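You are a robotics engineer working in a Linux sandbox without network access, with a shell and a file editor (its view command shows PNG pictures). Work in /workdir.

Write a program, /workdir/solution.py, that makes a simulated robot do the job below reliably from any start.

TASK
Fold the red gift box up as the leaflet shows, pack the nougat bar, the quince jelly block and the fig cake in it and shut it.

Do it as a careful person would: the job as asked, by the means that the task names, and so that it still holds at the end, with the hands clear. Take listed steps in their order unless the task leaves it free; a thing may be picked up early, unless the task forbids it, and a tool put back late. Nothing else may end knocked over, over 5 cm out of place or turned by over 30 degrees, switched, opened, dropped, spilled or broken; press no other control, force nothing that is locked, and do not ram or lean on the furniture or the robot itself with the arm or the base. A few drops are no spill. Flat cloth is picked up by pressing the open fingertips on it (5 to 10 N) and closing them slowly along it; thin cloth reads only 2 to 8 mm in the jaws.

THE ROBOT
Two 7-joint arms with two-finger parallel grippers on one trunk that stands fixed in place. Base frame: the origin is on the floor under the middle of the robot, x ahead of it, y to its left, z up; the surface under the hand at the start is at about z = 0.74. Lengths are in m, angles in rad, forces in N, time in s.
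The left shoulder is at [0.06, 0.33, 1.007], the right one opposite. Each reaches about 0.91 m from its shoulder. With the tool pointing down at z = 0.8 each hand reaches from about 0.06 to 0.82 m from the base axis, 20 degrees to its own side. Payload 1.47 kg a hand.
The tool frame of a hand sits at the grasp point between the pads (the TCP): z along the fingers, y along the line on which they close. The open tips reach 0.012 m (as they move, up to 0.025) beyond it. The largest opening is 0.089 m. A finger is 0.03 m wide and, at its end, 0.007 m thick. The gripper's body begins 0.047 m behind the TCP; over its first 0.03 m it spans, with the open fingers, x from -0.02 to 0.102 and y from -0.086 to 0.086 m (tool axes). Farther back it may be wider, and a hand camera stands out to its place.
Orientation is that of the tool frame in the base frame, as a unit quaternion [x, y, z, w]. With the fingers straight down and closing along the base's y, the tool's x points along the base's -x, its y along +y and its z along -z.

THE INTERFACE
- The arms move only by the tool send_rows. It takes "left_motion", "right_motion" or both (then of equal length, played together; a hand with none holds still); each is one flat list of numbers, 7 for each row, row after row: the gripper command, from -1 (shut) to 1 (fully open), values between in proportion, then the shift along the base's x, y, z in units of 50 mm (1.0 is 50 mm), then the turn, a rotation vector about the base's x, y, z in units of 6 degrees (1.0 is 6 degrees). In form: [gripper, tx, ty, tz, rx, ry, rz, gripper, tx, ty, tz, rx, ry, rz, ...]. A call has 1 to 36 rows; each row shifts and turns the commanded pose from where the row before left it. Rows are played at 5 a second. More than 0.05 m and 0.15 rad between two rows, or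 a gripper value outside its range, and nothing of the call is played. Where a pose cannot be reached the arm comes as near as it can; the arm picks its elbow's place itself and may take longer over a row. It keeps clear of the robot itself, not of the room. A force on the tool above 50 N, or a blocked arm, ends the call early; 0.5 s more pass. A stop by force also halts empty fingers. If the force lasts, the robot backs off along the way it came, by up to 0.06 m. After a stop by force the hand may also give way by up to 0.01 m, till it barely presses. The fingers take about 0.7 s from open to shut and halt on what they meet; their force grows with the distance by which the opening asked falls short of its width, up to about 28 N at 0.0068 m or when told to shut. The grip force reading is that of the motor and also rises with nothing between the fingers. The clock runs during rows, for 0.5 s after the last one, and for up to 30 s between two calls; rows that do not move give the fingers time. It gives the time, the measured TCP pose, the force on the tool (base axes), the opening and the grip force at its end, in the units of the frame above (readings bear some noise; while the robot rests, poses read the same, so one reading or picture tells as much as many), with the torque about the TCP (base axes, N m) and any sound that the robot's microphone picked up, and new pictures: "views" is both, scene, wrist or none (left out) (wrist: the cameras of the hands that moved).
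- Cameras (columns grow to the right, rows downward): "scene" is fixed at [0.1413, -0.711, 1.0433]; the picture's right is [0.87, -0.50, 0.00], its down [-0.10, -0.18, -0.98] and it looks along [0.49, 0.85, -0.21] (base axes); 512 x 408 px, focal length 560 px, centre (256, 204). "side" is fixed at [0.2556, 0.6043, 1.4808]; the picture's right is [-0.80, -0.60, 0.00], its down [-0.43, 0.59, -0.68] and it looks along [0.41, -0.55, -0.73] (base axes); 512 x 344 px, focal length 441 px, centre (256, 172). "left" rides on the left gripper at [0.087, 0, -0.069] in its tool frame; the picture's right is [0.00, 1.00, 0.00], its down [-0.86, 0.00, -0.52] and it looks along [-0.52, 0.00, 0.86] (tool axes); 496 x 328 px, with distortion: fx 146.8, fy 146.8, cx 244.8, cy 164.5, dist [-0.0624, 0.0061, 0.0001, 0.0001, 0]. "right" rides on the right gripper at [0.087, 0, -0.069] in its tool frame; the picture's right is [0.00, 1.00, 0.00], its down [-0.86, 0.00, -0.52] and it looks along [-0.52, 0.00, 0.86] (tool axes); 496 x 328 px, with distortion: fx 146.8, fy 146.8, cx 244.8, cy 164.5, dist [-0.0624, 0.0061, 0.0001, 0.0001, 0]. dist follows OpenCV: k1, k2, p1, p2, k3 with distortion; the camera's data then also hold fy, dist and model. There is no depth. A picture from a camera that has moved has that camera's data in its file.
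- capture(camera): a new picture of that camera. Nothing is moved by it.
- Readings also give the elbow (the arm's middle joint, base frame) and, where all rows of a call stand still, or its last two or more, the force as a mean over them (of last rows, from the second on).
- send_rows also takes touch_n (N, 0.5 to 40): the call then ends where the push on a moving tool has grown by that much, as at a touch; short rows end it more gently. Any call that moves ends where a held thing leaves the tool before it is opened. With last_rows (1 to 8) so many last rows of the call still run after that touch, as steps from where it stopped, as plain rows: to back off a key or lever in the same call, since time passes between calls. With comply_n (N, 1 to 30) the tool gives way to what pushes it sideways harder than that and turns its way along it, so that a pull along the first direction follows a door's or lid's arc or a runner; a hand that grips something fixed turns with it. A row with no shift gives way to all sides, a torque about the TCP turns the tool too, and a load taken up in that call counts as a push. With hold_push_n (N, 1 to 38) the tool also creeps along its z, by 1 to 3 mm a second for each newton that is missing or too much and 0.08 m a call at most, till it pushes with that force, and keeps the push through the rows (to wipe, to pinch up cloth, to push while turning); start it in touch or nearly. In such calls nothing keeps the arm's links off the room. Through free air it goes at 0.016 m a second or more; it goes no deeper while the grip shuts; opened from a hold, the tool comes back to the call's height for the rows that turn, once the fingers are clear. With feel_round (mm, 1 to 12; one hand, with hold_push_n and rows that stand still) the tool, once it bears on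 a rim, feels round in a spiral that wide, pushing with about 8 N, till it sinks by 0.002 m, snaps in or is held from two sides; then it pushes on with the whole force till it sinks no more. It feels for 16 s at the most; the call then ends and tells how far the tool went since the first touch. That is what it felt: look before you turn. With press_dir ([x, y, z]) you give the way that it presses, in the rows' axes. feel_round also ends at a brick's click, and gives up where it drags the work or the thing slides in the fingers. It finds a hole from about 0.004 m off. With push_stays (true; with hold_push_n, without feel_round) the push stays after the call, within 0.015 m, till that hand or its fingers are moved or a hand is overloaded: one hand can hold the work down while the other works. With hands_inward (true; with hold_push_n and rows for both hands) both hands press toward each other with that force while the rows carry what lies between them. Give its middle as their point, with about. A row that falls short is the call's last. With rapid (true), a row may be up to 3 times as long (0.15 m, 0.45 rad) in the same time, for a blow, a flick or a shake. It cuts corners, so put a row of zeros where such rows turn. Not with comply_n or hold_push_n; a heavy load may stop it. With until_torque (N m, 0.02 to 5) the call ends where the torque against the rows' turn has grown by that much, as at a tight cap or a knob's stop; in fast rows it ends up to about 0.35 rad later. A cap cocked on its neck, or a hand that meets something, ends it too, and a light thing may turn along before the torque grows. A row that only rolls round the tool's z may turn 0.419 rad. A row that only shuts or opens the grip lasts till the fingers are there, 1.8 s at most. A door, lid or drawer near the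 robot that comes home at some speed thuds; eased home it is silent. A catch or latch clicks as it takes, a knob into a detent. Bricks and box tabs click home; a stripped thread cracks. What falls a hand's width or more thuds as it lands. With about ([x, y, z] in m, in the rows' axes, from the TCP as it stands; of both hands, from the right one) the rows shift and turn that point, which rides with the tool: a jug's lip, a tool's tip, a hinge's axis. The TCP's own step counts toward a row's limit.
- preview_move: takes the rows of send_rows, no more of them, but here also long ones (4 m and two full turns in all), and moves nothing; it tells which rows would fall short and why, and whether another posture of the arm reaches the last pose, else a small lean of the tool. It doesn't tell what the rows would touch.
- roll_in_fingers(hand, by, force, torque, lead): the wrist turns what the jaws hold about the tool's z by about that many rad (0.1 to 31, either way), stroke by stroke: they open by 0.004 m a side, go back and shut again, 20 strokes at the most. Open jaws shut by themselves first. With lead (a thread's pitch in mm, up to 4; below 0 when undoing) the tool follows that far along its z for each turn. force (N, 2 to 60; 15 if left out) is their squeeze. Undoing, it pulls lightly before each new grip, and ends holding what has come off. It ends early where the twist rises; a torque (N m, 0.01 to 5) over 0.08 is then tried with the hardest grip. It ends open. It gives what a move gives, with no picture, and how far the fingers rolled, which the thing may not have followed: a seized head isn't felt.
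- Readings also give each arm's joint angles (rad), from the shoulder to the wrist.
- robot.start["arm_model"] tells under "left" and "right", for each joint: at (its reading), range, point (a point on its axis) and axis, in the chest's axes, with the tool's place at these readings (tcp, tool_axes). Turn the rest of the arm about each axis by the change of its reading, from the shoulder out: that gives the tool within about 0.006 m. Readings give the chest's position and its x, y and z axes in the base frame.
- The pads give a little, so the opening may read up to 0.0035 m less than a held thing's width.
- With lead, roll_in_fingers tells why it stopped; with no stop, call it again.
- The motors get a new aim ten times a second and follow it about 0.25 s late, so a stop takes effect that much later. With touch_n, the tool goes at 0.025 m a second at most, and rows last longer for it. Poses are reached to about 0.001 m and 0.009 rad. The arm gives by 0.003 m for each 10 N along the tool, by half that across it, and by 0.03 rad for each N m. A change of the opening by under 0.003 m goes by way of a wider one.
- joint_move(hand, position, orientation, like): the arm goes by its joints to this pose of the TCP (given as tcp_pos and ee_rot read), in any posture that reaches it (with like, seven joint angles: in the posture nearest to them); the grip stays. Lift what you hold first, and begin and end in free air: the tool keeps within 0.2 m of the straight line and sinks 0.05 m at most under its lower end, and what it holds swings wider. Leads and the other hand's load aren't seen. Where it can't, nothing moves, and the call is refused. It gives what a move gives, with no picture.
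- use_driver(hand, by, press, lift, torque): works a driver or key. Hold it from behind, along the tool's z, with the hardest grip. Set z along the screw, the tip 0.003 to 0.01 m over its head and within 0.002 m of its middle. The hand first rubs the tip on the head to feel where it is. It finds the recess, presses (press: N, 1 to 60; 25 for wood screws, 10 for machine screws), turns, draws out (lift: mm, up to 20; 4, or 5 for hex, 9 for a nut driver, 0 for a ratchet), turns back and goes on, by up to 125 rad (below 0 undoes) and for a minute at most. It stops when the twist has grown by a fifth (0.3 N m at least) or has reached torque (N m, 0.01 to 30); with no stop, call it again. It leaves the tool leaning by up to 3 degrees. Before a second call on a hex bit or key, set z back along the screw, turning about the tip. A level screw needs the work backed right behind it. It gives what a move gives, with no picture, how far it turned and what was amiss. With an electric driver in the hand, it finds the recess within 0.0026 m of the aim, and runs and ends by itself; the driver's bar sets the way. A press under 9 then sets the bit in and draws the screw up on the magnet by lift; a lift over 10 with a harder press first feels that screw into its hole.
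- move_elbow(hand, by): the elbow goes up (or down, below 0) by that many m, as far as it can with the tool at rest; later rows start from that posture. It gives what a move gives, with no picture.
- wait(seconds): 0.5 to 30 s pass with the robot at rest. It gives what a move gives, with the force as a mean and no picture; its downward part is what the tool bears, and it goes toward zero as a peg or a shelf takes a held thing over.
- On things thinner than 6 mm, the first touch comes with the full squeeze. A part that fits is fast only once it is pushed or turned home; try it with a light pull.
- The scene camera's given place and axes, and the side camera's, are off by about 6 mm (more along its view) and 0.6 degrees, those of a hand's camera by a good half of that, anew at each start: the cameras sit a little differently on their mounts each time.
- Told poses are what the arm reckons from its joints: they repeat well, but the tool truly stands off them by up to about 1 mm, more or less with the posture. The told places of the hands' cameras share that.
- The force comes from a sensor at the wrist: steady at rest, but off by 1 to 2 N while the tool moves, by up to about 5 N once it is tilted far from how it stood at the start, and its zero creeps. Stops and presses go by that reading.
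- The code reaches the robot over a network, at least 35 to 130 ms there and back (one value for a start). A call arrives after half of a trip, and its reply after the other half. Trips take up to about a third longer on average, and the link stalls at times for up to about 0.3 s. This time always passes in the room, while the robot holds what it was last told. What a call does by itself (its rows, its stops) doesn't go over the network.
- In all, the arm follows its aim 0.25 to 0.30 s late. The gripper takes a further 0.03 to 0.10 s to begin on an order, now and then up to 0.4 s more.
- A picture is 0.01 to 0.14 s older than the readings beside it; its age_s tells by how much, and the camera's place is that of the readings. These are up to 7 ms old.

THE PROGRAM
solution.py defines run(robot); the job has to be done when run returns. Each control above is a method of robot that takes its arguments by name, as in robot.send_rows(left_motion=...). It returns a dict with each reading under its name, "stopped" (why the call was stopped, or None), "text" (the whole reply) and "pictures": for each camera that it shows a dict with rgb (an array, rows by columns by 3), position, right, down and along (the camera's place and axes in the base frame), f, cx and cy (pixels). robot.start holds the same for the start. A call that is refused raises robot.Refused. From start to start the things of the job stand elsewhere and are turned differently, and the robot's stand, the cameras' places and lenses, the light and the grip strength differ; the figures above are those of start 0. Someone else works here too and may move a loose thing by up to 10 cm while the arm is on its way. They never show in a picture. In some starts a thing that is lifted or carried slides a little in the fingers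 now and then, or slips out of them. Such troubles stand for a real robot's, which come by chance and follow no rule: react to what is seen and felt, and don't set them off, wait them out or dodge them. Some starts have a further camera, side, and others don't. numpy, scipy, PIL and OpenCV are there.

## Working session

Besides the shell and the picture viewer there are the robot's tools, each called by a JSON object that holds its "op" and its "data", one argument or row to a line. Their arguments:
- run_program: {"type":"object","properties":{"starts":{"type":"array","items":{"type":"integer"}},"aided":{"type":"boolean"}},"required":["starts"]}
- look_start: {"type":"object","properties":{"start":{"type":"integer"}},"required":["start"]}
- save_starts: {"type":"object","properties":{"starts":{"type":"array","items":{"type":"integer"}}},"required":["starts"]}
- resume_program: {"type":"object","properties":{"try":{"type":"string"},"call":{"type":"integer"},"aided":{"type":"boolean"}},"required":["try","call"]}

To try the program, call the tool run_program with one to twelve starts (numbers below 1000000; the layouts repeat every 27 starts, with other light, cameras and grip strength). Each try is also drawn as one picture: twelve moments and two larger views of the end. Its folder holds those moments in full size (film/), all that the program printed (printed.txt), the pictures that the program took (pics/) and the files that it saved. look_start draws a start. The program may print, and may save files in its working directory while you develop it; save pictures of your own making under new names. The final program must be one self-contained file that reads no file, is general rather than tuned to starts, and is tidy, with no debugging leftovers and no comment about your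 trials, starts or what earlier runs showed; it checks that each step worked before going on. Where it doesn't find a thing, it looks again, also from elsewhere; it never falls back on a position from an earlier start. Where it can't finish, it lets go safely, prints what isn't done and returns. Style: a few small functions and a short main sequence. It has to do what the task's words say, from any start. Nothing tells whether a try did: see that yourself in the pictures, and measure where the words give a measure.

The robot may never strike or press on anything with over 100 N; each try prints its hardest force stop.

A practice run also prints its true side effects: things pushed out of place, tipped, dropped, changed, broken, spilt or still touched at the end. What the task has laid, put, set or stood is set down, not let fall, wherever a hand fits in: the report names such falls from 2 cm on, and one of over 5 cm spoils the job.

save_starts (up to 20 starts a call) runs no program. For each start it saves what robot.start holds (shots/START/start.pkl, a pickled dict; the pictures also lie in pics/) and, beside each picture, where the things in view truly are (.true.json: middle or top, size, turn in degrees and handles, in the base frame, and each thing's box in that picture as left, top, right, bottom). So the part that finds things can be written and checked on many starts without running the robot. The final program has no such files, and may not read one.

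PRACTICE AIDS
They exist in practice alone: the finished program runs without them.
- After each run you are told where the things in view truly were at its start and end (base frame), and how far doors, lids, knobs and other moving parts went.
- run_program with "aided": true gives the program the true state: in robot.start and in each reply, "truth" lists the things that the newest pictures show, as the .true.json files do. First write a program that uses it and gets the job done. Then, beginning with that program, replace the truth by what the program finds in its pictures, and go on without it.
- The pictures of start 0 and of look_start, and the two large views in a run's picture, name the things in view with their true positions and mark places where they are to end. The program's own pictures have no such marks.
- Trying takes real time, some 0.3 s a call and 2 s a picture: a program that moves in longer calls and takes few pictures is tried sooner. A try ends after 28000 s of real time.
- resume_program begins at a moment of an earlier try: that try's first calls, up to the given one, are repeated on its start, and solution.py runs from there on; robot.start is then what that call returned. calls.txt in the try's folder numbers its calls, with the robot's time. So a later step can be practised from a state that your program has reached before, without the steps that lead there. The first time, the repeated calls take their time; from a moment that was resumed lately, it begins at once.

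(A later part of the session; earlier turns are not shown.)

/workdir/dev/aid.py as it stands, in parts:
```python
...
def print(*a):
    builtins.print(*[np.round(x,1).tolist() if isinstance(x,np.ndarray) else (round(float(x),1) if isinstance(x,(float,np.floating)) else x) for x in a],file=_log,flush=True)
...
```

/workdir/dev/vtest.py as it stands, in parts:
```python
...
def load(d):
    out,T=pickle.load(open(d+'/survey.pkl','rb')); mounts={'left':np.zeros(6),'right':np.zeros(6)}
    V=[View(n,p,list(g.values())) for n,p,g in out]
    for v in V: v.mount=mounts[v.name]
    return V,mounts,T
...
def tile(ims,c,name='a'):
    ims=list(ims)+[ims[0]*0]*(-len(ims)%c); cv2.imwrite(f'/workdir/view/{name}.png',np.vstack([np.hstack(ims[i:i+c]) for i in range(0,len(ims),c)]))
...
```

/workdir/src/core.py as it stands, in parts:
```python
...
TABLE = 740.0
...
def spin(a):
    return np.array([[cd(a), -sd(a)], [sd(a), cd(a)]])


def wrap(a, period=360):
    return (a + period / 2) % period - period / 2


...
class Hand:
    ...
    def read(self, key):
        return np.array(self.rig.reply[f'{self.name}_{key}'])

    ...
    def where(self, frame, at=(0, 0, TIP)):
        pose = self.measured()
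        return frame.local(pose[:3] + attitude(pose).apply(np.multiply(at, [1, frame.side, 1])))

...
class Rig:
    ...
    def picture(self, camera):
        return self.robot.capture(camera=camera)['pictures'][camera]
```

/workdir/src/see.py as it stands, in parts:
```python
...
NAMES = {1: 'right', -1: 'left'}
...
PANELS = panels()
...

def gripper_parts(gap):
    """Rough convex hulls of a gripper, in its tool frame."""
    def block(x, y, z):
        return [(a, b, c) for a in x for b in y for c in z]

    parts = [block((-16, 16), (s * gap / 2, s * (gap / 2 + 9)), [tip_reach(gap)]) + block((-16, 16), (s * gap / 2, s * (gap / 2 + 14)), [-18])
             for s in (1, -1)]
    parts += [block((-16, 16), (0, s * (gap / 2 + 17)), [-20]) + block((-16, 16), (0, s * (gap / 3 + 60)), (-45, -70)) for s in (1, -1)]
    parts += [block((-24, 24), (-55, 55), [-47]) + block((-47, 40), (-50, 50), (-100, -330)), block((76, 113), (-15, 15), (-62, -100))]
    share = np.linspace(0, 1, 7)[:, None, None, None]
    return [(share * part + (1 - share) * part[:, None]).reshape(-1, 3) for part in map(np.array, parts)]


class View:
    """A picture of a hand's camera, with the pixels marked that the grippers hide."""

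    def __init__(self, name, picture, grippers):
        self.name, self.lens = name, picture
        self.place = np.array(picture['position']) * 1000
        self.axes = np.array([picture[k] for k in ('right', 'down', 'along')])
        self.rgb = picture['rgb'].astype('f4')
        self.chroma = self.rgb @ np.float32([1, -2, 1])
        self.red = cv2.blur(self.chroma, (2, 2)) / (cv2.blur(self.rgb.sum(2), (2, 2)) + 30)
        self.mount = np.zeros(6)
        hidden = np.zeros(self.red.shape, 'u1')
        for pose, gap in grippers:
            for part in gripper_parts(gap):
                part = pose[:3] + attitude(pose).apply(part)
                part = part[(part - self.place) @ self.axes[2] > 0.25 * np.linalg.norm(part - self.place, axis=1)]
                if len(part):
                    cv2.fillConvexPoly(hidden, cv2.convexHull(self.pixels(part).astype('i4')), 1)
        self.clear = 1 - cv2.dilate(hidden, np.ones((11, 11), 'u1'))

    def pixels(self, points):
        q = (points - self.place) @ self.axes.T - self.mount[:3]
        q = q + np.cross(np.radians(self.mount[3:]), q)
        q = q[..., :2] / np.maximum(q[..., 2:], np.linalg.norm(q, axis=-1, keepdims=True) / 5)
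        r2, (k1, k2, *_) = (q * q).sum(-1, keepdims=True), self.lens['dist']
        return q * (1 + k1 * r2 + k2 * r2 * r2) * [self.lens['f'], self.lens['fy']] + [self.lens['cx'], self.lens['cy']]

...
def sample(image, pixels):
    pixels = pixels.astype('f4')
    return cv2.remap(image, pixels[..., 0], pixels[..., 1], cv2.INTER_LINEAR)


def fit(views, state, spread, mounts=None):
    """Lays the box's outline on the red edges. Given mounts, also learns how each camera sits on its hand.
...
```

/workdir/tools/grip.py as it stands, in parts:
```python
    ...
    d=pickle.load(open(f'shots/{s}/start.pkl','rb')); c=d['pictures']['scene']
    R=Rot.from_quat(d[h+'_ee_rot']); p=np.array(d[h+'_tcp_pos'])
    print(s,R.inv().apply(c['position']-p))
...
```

View /workdir/view/a.png

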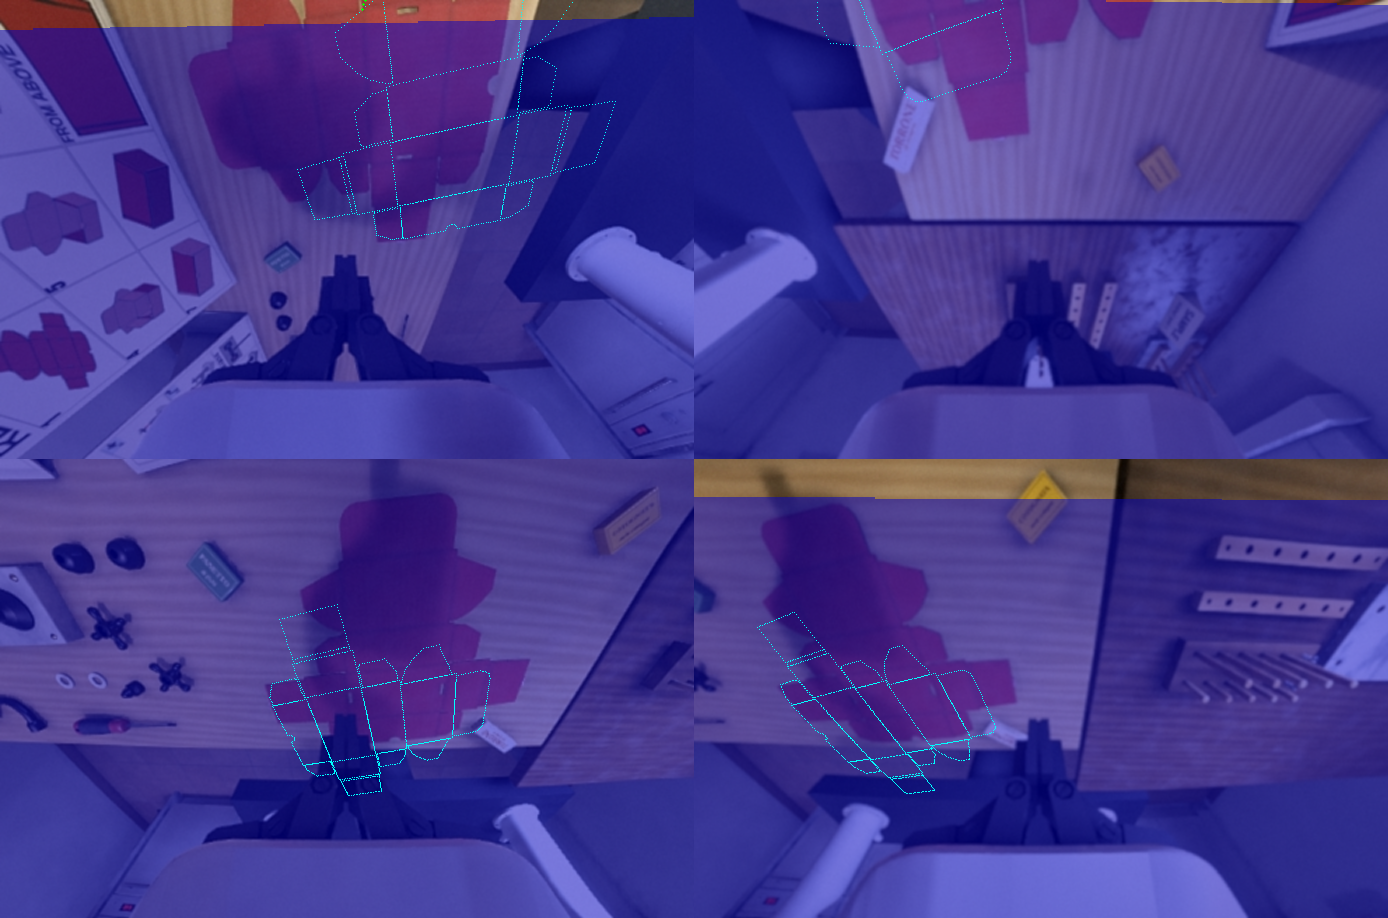

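```bash
cd /workdir; python - <<'E'
s=open('src/see.py').read()
s=s.replace("""        for pose, gap in grippers:
            for part in gripper_parts(gap):""","""        for hand, (pose, gap) in grippers.items():
            for part in gripper_parts(gap) + [HOUSING] * (hand != name):""")
s=s.replace("""def gripper_parts(gap):
    \"\"\"Rough convex hulls of a gripper, in its tool frame.\"\"\"
    def block(x, y, z):
        return [(a, b, c) for a in x for b in y for c in z]

""","""def block(x, y, z):
    return [(a, b, c) for a in x for b in y for c in z]


HOUSING = np.array(block((76, 113), (-15, 15), (-62, -100)))


def gripper_parts(gap):
    \"\"\"Rough convex hulls of a gripper, in its tool frame.\"\"\"
""")
s=s.replace("""(-100, -330)), block((76, 113), (-15, 15), (-62, -100))]""","""(-100, -330))]""")
open('src/see.py','w').write(s)
E
sed -i 's/list(g.values())/g/' dev/vtest.py; python dev/vtest.py
```

```text
_start1 [478.  32. 148.] [476.9  35.5 148.5] [476.  35.] 149.0 0.95 [ 2.2 -1.6 -1.6  0.1 -0.2 -0.4] [ 2.2  2.7 -2.8  0.1  0.1 -0.2] 2.7 1.1
     [-0.07  0.29 -0.02]     [ 0.25 -0.8   0.15]     [-0.05  0.15  0.11]
start10 [628.  62.  64.] [627.9  58.2  63.9] [627.  58.] 64.0 0.95 [-1.6  1.2  3.2  0.1  0.  -0.2] [-0.3  2.3 -1.1  0.3 -0.1 -0.4] 2.3 1.0
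     [ 0.22  0.06 -0.04]     [ 0.14 -0.29 -0.06]     [-0.01  0.37 -0.03]
_start2 [570. -10. -91.] [568.4 -12.1 -90. ] [569. -12.] -90.0 0.96 [-0.5 -1.6 -3.2 -0.   0.4 -0. ] [-1.1  2.8 -7.   0.4  0.2  0.1] 1.9 1.0
     [0.25 0.62 0.01]     [-0.17 -0.18  0.08]     [-0.37  0.54 -0.12]
_start4 [560.  -8.  19.] [560.   -9.9  18.6] [561. -11.] 18.0 0.95 [-0.1 -0.7 -3.2  0.1 -0.6 -0.2] [-2.1  2.7 -1.6  0.1 -0.1  0.4] 1.9 1.0
     [-0.24  0.15 -0.05]     [-0.2  -0.34 -0.05]     [-0.19 -0.01  0.01]
_start8 [ 548.  -32. -104.] [ 548.1  -36.  -102.9] [547. -36.] -103.0 0.96 [-4.1  0.3  1.3  0.4 -0.1 -0.2] [-0.1  1.1 -0.3  0.1  0.3 -0.1] 1.8 1.0
     [ 0.09  0.14 -0.1 ]     [ 0.15 -0.46 -0.1 ]     [-0.18  0.88 -0.18]
_start9 [490.  84. -84.] [486.7  81.7 -83.8] [486.  82.] -84.0 0.95 [-0.2  0.9 -3.2 -0.4  0.1 -0.3] [-0.5 -3.2 -6.6  0.3 -0.2 -0. ] 1.8 0.9
     [-0.01  0.32  0.05]     [-0.12 -0.71  0.09]     [-0.11 -0.11 -0.04]
```

View /workdir/view/a.png

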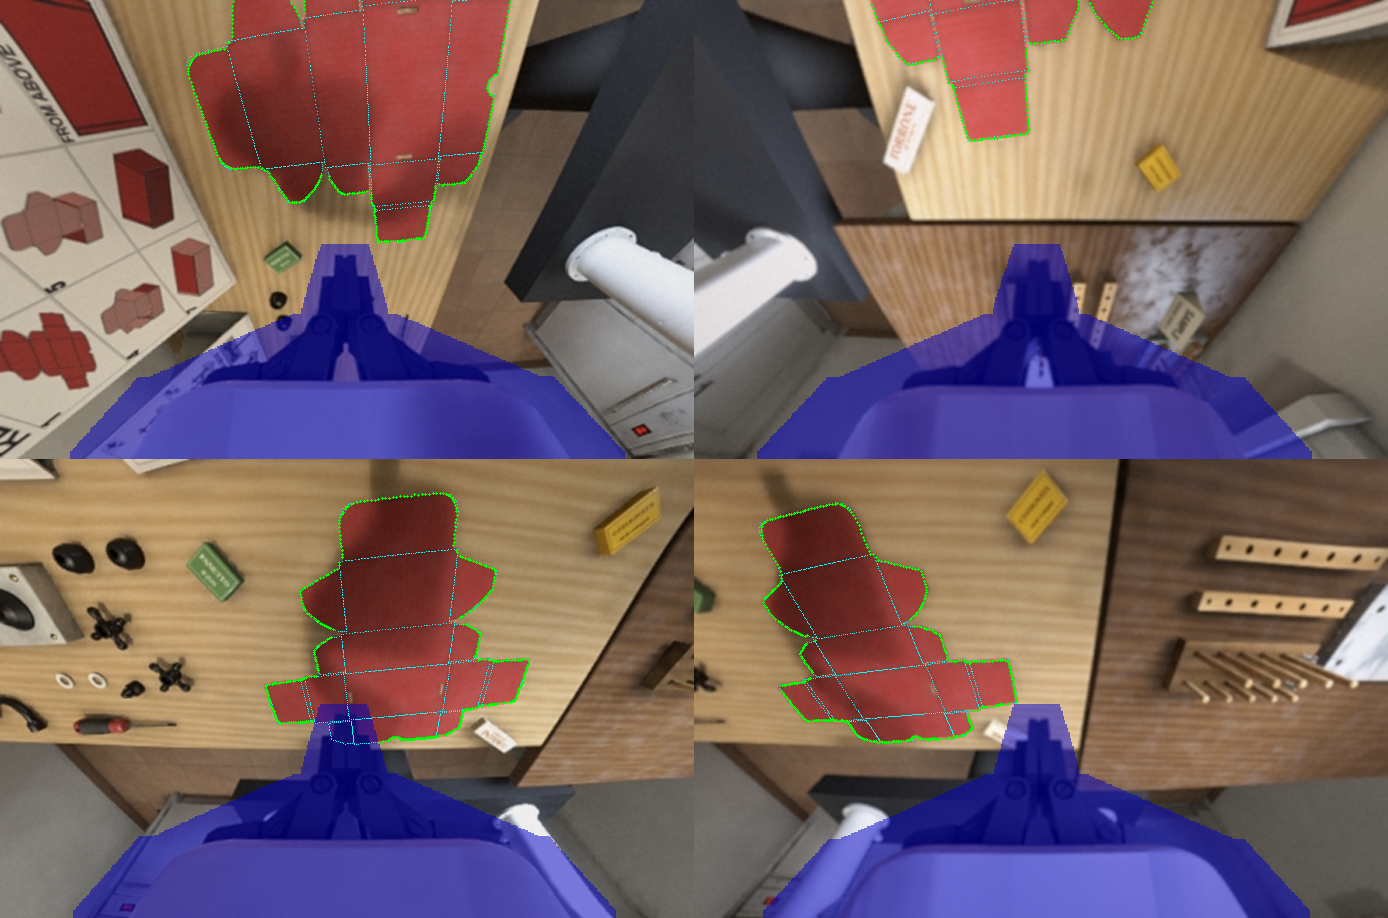

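```bash
cd /workdir; cat > dev/mtest.py <<'E'
from vtest import *
def rect(v,z):
    P=np.dstack([*np.mgrid[300:900:2,-520:560:2],np.full((300,540),z)]).astype(float)
    uv=v.pixels(P); return np.where(sample(v.clear,uv)[...,None]>0,sample(v.rgb,uv),np.nan)
if __name__=='__main__':
  ims=[]; keep=[]
  for d in sorted(glob.glob('/workdir/runs/046*')):
    V,mounts,T=load(d); t=T['red gift box']
    s,q=fit(V,np.r_[np.array(t['centre'][:2])*1000,t['yaw'],np.zeros(16)],np.r_[10,10,5,np.full(16,.01)],mounts)
    R=np.array([rect(v,748) for v in V]); M=np.nan_to_num(np.nanmedian(R,0))
    ims.append(cv2.resize(M[::-1,::-1,::-1].astype('u1'),None,fx=1.3,fy=1.3))
    keep.append((V,s,T))
    for n in ('nougat bar','quince jelly block','fig cake'):
        c=np.array(T[n]['centre'])*1000; i,j=int((c[0]-300)/2),int((c[1]+520)/2)
        print(d[-7:],n[:3],M[i-4:i+5,j-4:j+5].mean((0,1)).round(),np.median(M[i-35:i+35,j-35:j+35].reshape(-1,3),0).round(),end=' | ')
    print()
  tile(ims,2); pickle.dump(keep,open('/tmp/keep.pkl','wb'))
E
cd dev; python -W ignore mtest.py
```

```text
_start1 nou [226. 191. 150.] [185. 144.  95.] | _start1 qui [196. 145.  49.] [176. 135.  83.] | _start1 fig [140. 161. 107.] [210. 168. 112.] | 
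start10 nou [203. 175. 139.] [183. 151. 105.] | start10 qui [180. 141.  47.] [157. 125.  80.] | start10 fig [113. 136.  91.] [162. 138.  96.] | 
_start2 nou [243. 219. 194.] [202. 169. 120.] | _start2 qui [141. 107.  37.] [123.  98.  64.] | _start2 fig [ 92. 112.  74.] [133. 111.  75.] | 
_start4 nou [158. 140. 111.] [134. 114.  80.] | _start4 qui [164. 131.  47.] [131. 109.  73.] | _start4 fig [ 97. 121.  80.] [161. 136.  95.] | 
_start8 nou [151. 128.  98.] [126.  99.  66.] | _start8 qui [164. 129.  42.] [134. 106.  67.] | _start8 fig [ 96. 110.  73.] [130. 107.  69.] | 
_start9 nou [233. 212. 197.] [205. 179. 141.] | _start9 qui [181. 144.  48.] [156. 132.  95.] | _start9 fig [119. 140.  92.] [175. 144.  98.] | 
```

View /workdir/view/a.png

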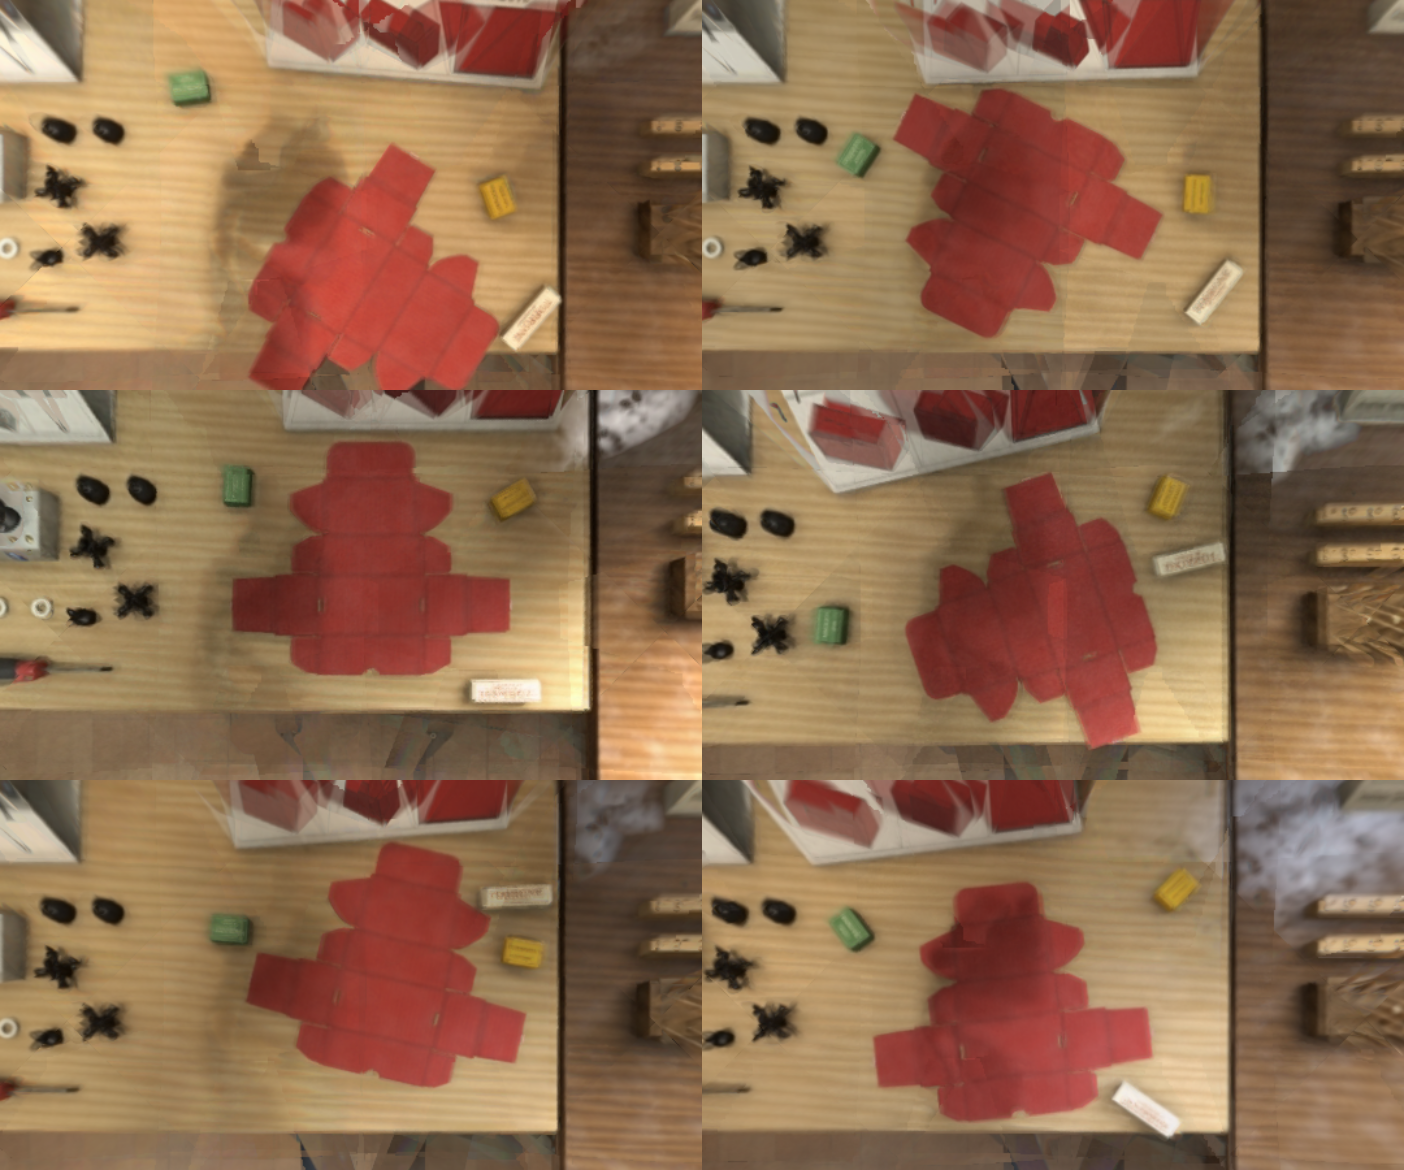

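```bash
cd /workdir; cat > src/top.py <<'E'
from see import *

SWEET_HIGH = 16.0
SWEETS = {'nougat bar': (105, 30), 'quince jelly block': (56, 38), 'fig cake': (56, 40)}


class Top:
    """The views merged into one picture from above, of the plane at height z."""

    def __init__(self, views, middle, half, step, z=SWEET_HIGH / 2):
        self.step, self.corner = step, np.subtract(middle, half)
        self.xy = np.dstack(np.mgrid[0:2 * half[0]:step, 0:2 * half[1]:step]) + self.corner
        layers = []
        for view in views:
            pixels = view.pixels(np.dstack([self.xy, np.full(self.xy.shape[:2], TABLE + z)]))
            layers.append(np.ma.array(sample(view.rgb, pixels), mask=np.dstack([sample(view.clear, pixels) == 0] * 3)))
        self.log = np.log(np.ma.median(np.ma.stack(layers), 0).filled(0) + 8).astype('f4')
        self.tint = -np.diff(self.log)

    def paint(self, shapes, margin=0):
        mask = np.ones(self.xy.shape[:2], 'u1')
        for shape in shapes:
            cv2.fillPoly(mask, [np.round((shape - self.corner)[:, ::-1] / self.step).astype('i4')], 0)
        return cv2.distanceTransform(mask, cv2.DIST_L2, 5) * self.step <= margin

    def mean(self, image, yaw, size, at=(0, 0)):
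        """The image's mean over a rectangle that is turned by yaw, for every place."""
        n = int((np.hypot(*size) / 2 + np.hypot(*at)) / self.step) + 1
        inside = np.abs(np.dstack(np.mgrid[-n:n + 1, -n:n + 1]) * self.step @ spin(yaw) - at) - np.divide(size, 2)
        kernel = np.clip(0.5 - inside / self.step, 0, 1).prod(2)
        return cv2.filter2D(image.astype('f4'), -1, kernel / kernel.sum(), borderType=cv2.BORDER_REPLICATE)

    def find(self, name, wood, yaws=range(0, 180, 10)):
        """Where a sweet stands out from all four sides: x, y and the bearing of its length, or None."""
        warm, yellow = np.moveaxis(self.tint - wood, 2, 0)
        mark, likely = {'nougat bar': (self.log[..., 2], (np.abs(warm) < 0.2) & (yellow < -0.05)),
                        'quince jelly block': (np.clip(yellow, 0, 0.6), yellow > 0.25),
                        'fig cake': (np.clip(-warm, 0, 0.4), warm < -0.18)}[name]
        (long, wide), best = SWEETS[name], (0.12, None)
        for yaw in yaws:
            sides = [self.mean(mark, yaw, (6, wide), (s * (long / 2 + 4), 0)) for s in (1, -1)]
            sides += [self.mean(mark, yaw, (long, 6), (0, s * (wide / 2 + 4))) for s in (1, -1)]
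            score = (self.mean(mark, yaw, (long, wide)) - 0.7 * np.max(sides, 0) - 0.3 * np.mean(sides, 0))
            score *= self.mean(likely, yaw, (long, wide)) > 0.5
            if score.max() > best[0]:
                best = score.max(), np.r_[self.xy.reshape(-1, 2)[score.argmax()], yaw]
        self.score = best[0]
        return best[1]


def rectangle(place, size):
    return np.array([(1, 1), (1, -1), (-1, -1), (-1, 1)]) * np.divide(size, 2) @ spin(place[2]).T + place[:2]


def footprint(place):
    return [np.array(panel[3]) @ spin(place[2]).T + place[:2] for panel in PANELS.values()]


def shoulder(side):
    return np.array([60, -330 * side])


def work_place(place):
    """The lid points away from the robot, and the end of the tuck flap is just within one hand's reach."""
    return np.array([480, np.copysign(np.clip(abs(place[1]), 25, 100), place[1]), place[2] + wrap(-90 - place[2])])


class Table:
    """What lies on the table round the flat blank, and where there is room."""

    def __init__(self, views, blank):
        self.top = top = Top(views, (610, 0), (290, 540), 2)
        self.blank = top.paint(footprint(blank), 8)
        self.wood = np.median(top.tint[top.paint(footprint(blank), 40) & ~self.blank], 0)
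        self.sweets = {name: top.find(name, self.wood) for name in SWEETS}
        light = top.log[..., 1] - cv2.medianBlur((top.log[..., 1] * 40).astype('u1'), 25) / 40
        bare = (np.abs(cv2.blur(top.tint, (3, 3)) - self.wood) < (0.09, 0.13)).all(2) & (light > -0.3)
        bare |= self.blank | top.paint(self.shapes(), 12)
        parts = cv2.connectedComponents(cv2.morphologyEx(bare.astype('u1'), cv2.MORPH_OPEN, np.ones((9, 9), 'u1')))[1]
        self.bare = parts == np.median(parts[self.blank])

    def shapes(self, but=None):
        return [rectangle(place, SWEETS[name]) for name, place in self.sweets.items() if name != but and place is not None]

    def lane(self, start, goal):
        """What the blank sweeps on its way to the goal, and where fingers come down beside it there."""
        turned = np.r_[goal[:2], start[2]]
        way = [*np.linspace(start, turned, 12), *np.linspace(turned, goal, 40)]
        shapes = [shape for place in way for shape in footprint(place) + [rectangle(place, (290, 140))]]
        shapes += [rectangle((*(goal[:2] + spin(goal[2]) @ at), goal[2]), size)
                   for at, size in (((0, -15), (520, 50)), ((0, 70), (110, 420)))]
        return self.top.paint(shapes, 14)

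    def room(self, name, lane, side):
        """The nearest spot for a sweet that is off the lane and within easy reach."""
        top, place, size = self.top, self.sweets[name], np.array(SWEETS[name])
        taken = lane | ~self.bare | top.paint(self.shapes(name), 22) | (top.xy[..., 0] < 430)
        near = np.linalg.norm(top.xy - place[:2], axis=2) + 3 * np.maximum(np.linalg.norm(top.xy - shoulder(side), axis=2) - 620, 0)
        near[np.linalg.norm(top.xy - shoulder(side), axis=2) > 690] = np.inf
        spots = []
        for yaw in 0, 45, 90, 135:
            cost = near + 1e5 * top.mean(taken, yaw, size + 8) + 600 * top.mean(taken, yaw, size + 40)
            spots.append((cost.min(), *top.xy.reshape(-1, 2)[cost.argmin()], yaw))
        self.cost = min(spots)[0]
        return np.array(min(spots)[1:])
E
cat > dev/ptest.py <<'E'
from vtest import *
from top import *
import json
def truth(s):
    T={}
    for f in glob.glob(f'/workdir/shots/{s}/pics/*.true.json'):
        d=json.load(open(f))
        for t in (d if isinstance(d,list) else d['things']): T[t['name']]=t
    return {n:np.r_[np.array(t['centre'][:2])*1000,t['yaw']] for n,t in T.items() if n in SWEETS or n=='red gift box'}
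def start_views(s):
    d=pickle.load(open(f'/workdir/shots/{s}/start.pkl','rb')); g={h:(np.r_[np.array(d[h+'_tcp_pos'])*1000,0,0,180],89) for h in('left','right')}
    return [View(n,{'dist':[0,0],'fy':p['f'],**{k:v for k,v in p.items() if v is not None}},g) for n,p in d['pictures'].items() if n!='scene']
ims=[]
for s in map(int,sys.argv[1:]):
    T=truth(s); ds=glob.glob(f'/workdir/runs/*_start{s}/survey.pkl'); b=T['red gift box']
    if ds:
        V,m,_=load(sorted(ds)[-1][:-11]); fit(V,np.r_[b,np.zeros(16)],np.r_[10,10,5,np.full(16,.01)],m)
    else: V=start_views(s)
    t0=time.time(); t=Table(V,b); o=[]
    for n in SWEETS:
        p=t.top.find(n,t.wood); o.append('none' if p is None else f"{np.hypot(*(p-T[n])[:2]):.0f}/{wrap(p[2]-T[n][2],180):.0f}/{t.top.score:.2f}"); t.sweets[n]=T[n]
    goal=work_place(b); lane=t.lane(b,goal); im=np.clip(np.exp(t.top.log)-8,0,255).astype('u1')[...,::-1].copy()
    im[~t.bare]//=2; im[lane&~t.blank,0]=200
    px=lambda P:np.round((P-t.top.corner)[:,::-1]/2).astype('i4')
    for f in footprint(goal): cv2.polylines(im,[px(f)],1,(255,255,255))
    for n in SWEETS:
        p=t.sweets[n]; side=-np.sign(p[1])
        if (lane&t.top.paint([rectangle(p,SWEETS[n])])).any() or np.linalg.norm(p[:2]-shoulder(side))>690:
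            q=t.sweets[n]=t.room(n,lane,side); cv2.polylines(im,[px(rectangle(q,SWEETS[n]))],1,(0,255,0),2); cv2.line(im,*px(np.array([p[:2],q[:2]])).tolist(),(0,255,0)); o.append(f'{n[:3]} {t.cost:.0f}')
    print(s,'S' if ds else '',*o)
    im=cv2.resize(im[::-1,::-1],None,fx=.72,fy=.72,interpolation=cv2.INTER_AREA); cv2.putText(im,str(s),(3,14),0,0.5,(0,255,255),1); ims.append(im)
tile(ims,4)
E
cd dev; python -W ignore ptest.py $(seq 0 26)
```

```text
0  378/43/0.54 2/32/0.19 4/4/0.18 nou 103 qui 414 fig 124
1 S 8/1/0.56 0/0/0.38 4/1/0.18 nou 162 qui 61 fig 83
2 S 419/-70/0.37 1/1/0.33 1/-7/0.22 nou 158 fig 85
3  494/36/0.40 5/-42/0.18 0/35/0.14 qui 124
4 S 2/-3/0.36 1/3/0.31 3/-4/0.16 nou 191 qui 255
5  517/9/0.46 5/-13/0.24 4/-21/0.16 qui 41 fig 99
6  574/-73/0.45 5/8/0.26 1/-17/0.17 nou 122
7  311/-46/0.34 2/22/0.24 4/-15/0.13 qui 73
8 S 212/38/0.40 1/0/0.38 4/-6/0.21 nou 569 qui 17
9 S 5/-6/0.34 1/5/0.32 4/-7/0.19 nou 177
10 S 4/-2/0.40 2/3/0.35 2/3/0.19 nou 77
11  161/69/0.35 19/-19/0.23 5/13/0.13 nou 116 qui 230
12  4/5/0.41 4/-9/0.33 4/8/0.17 nou 173
13  325/-22/0.52 7/0/0.22 9/36/0.19
14  3/-3/0.42 12/46/0.20 3/0/0.24 nou 167
15  20/-1/0.51 8/-10/0.26 6/-5/0.19 qui 237
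16  11/-4/0.40 1/13/0.20 4/5/0.15 fig 98
17  461/-65/0.37 3/4/0.32 4/8/0.18 nou 95 fig 46
18  404/35/0.47 8/-19/0.22 13/-8/0.16 qui 287
19  6/6/0.32 3/1/0.31 5/4/0.18
20  463/1/0.50 7/10/0.26 7/-7/0.18 fig 121
21  291/-22/0.43 1/-15/0.24 4/-4/0.19
22  392/-15/0.32 4/-3/0.38 2/-21/0.16 nou 66 qui 352
23  448/-66/0.35 4/18/0.16 9/23/0.13 fig 95
24  319/-21/0.42 none none nou 215
25  4/5/0.31 8/-6/0.23 5/10/0.19 nou 84 qui 121
26  271/27/0.42 3/-2/0.23 5/9/0.18 nou 93 qui 196
```

View /workdir/view/a.png

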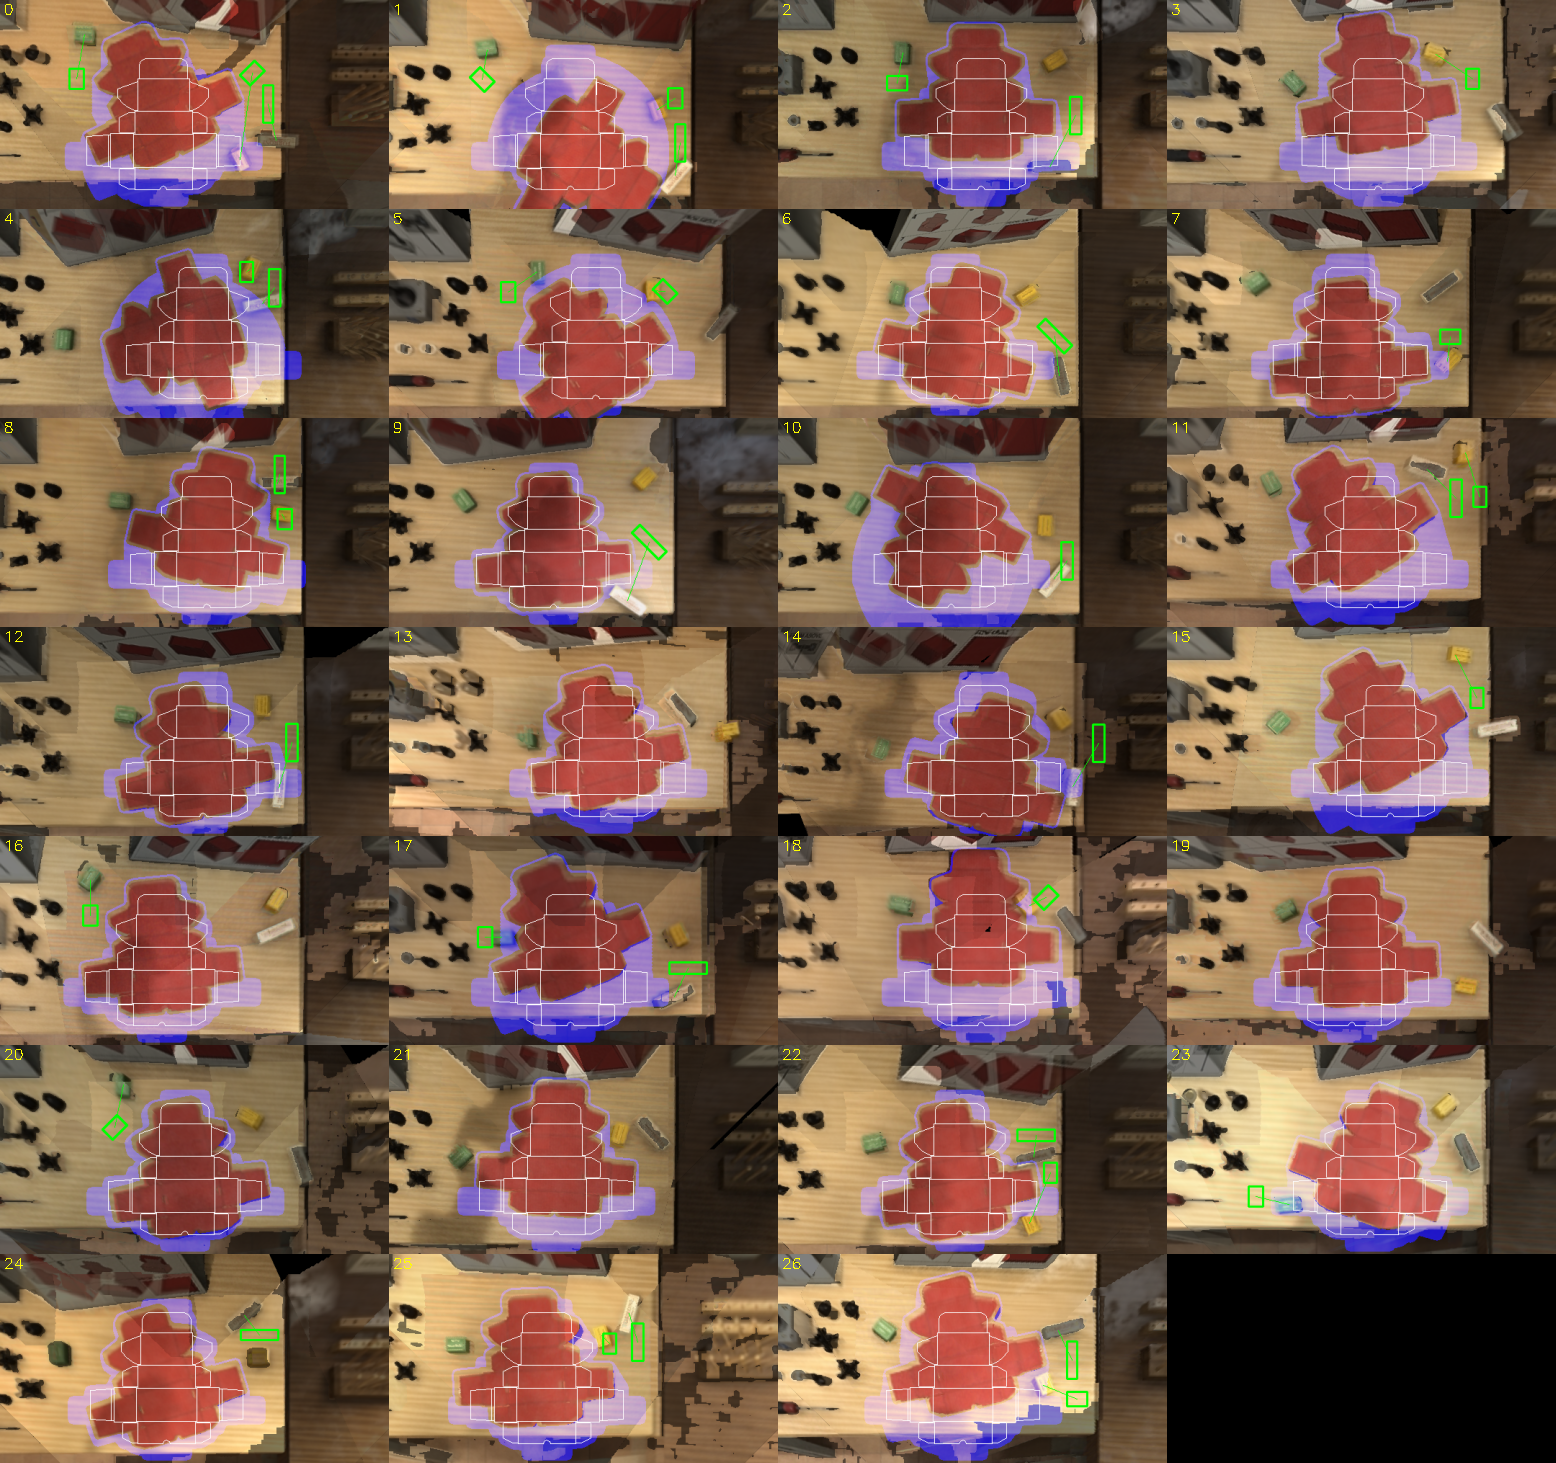

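```bash
cd /workdir; python - <<'E'
s=open('src/top.py').read()
s=s.replace("""            layers.append(np.ma.array(sample(view.rgb, pixels), mask=np.dstack([sample(view.clear, pixels) == 0] * 3)))
        self.log = np.log(np.ma.median(np.ma.stack(layers), 0).filled(0) + 8).astype('f4')
        self.tint = -np.diff(self.log)
""","""            layers.append(np.ma.array(np.log(sample(view.rgb, pixels) + 8) - view.wood, mask=np.dstack([sample(view.clear, pixels) == 0] * 3)))
        merged = np.ma.median(np.ma.stack(layers), 0)
        self.log, self.seen = merged.filled(-2).astype('f4'), ~np.ma.getmaskarray(merged)[..., 0]
        self.warm, self.yellow = np.moveaxis(-np.diff(self.log), 2, 0)
""")
s=s.replace('''"""The views merged into one picture from above, of the plane at height z."""''','''"""The views merged into one picture from above, of the plane at height z; colours are relative to the table's."""''')
s=s.replace("""def find(self, name, wood, yaws=range(0, 180, 10)):""","""def find(self, name, within=True, yaws=range(0, 180, 10)):""")
s=s.replace("""        warm, yellow = np.moveaxis(self.tint - wood, 2, 0)
""","""        warm, yellow = self.warm, self.yellow
""")
s=s.replace("(0.12, None)","(0.07, None)").replace("""score *= self.mean(likely, yaw, (long, wide)) > 0.5""","""score *= (self.mean(likely & self.seen, yaw, (long, wide)) > 0.5) & within""")
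i=s.index("        self.top = top = Top("); j=s.index("        parts = cv2.conn")
s=s[:i]+"""        top = Top(views, blank[:2], (320, 320), 4)
        ring = top.paint(footprint(blank), 50) & ~top.paint(footprint(blank), 10)
        for name in NAMES.values():
            own = [view for view in views if view.name == name]
            seen = Top(own, blank[:2], (320, 320), 4)
            own[0].wood += np.median(seen.log[ring & seen.seen], 0)
        self.top = top = Top(views, (610, 0), (290, 540), 2)
        self.blank = top.paint(footprint(blank), 8)
        woody = (np.abs(top.warm - 0.07) < 0.18) & (np.abs(top.yellow) < 0.14) | self.blank
        self.sweets = {name: top.find(name, top.mean(woody, 0, (120, 120)) > 0.45) for name in SWEETS}
        light = top.log[..., 1] - cv2.medianBlur(np.clip(top.log[..., 1] * 50 + 150, 0, 255).astype('u1'), 25) / 50 + 3
        bare = (np.abs(cv2.blur(top.warm, (3, 3))) < 0.09) & (np.abs(cv2.blur(top.yellow, (3, 3))) < 0.13) & (light > -0.3)
        bare |= self.blank | top.paint(self.shapes(), 12)
"""+s[j:]
s=s.replace("rectangle(place, (290, 140))]]","rectangle(place, (290, 130))]]")
open('src/top.py','w').write(s)
s=open('src/see.py').read()
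s=s.replace("def __init__(self, name, picture, grippers):\n        self.name, self.lens = name, picture","def __init__(self, name, picture, grippers, mount, wood):\n        self.name, self.lens, self.mount, self.wood = name, picture, mount, wood").replace("        self.mount = np.zeros(6)\n","")
open('src/see.py','w').write(s)
s=open('dev/vtest.py').read()
s=s.replace("""    V=[View(n,p,g) for n,p,g in out]
    for v in V: v.mount=mounts[v.name]""","""    W={'left':np.zeros(3),'right':np.zeros(3)}; V=[View(n,p,g,mounts[n],W[n]) for n,p,g in out]""")
open('dev/vtest.py','w').write(s)
s=open('dev/ptest.py').read()
s=s.replace("if v is not None}},g) for n,p in d['pictures'].items() if n!='scene']","if v is not None}},g,np.zeros(6),np.zeros(3)) for n,p in d['pictures'].items() if n in g]").replace("p=t.top.find(n,t.wood);","p=t.sweets[n];").replace("/{t.top.score:.2f}","").replace("np.exp(t.top.log)-8","np.exp(t.top.log)*[180,145,100]").replace(" or np.linalg.norm(p[:2]-shoulder(side))>690","")
open('dev/ptest.py','w').write(s)
E
cd dev; python -W ignore ptest.py $(seq 0 26) | paste - - - | column -t -s$'\t'
```

```text
bash: column: command not found
```

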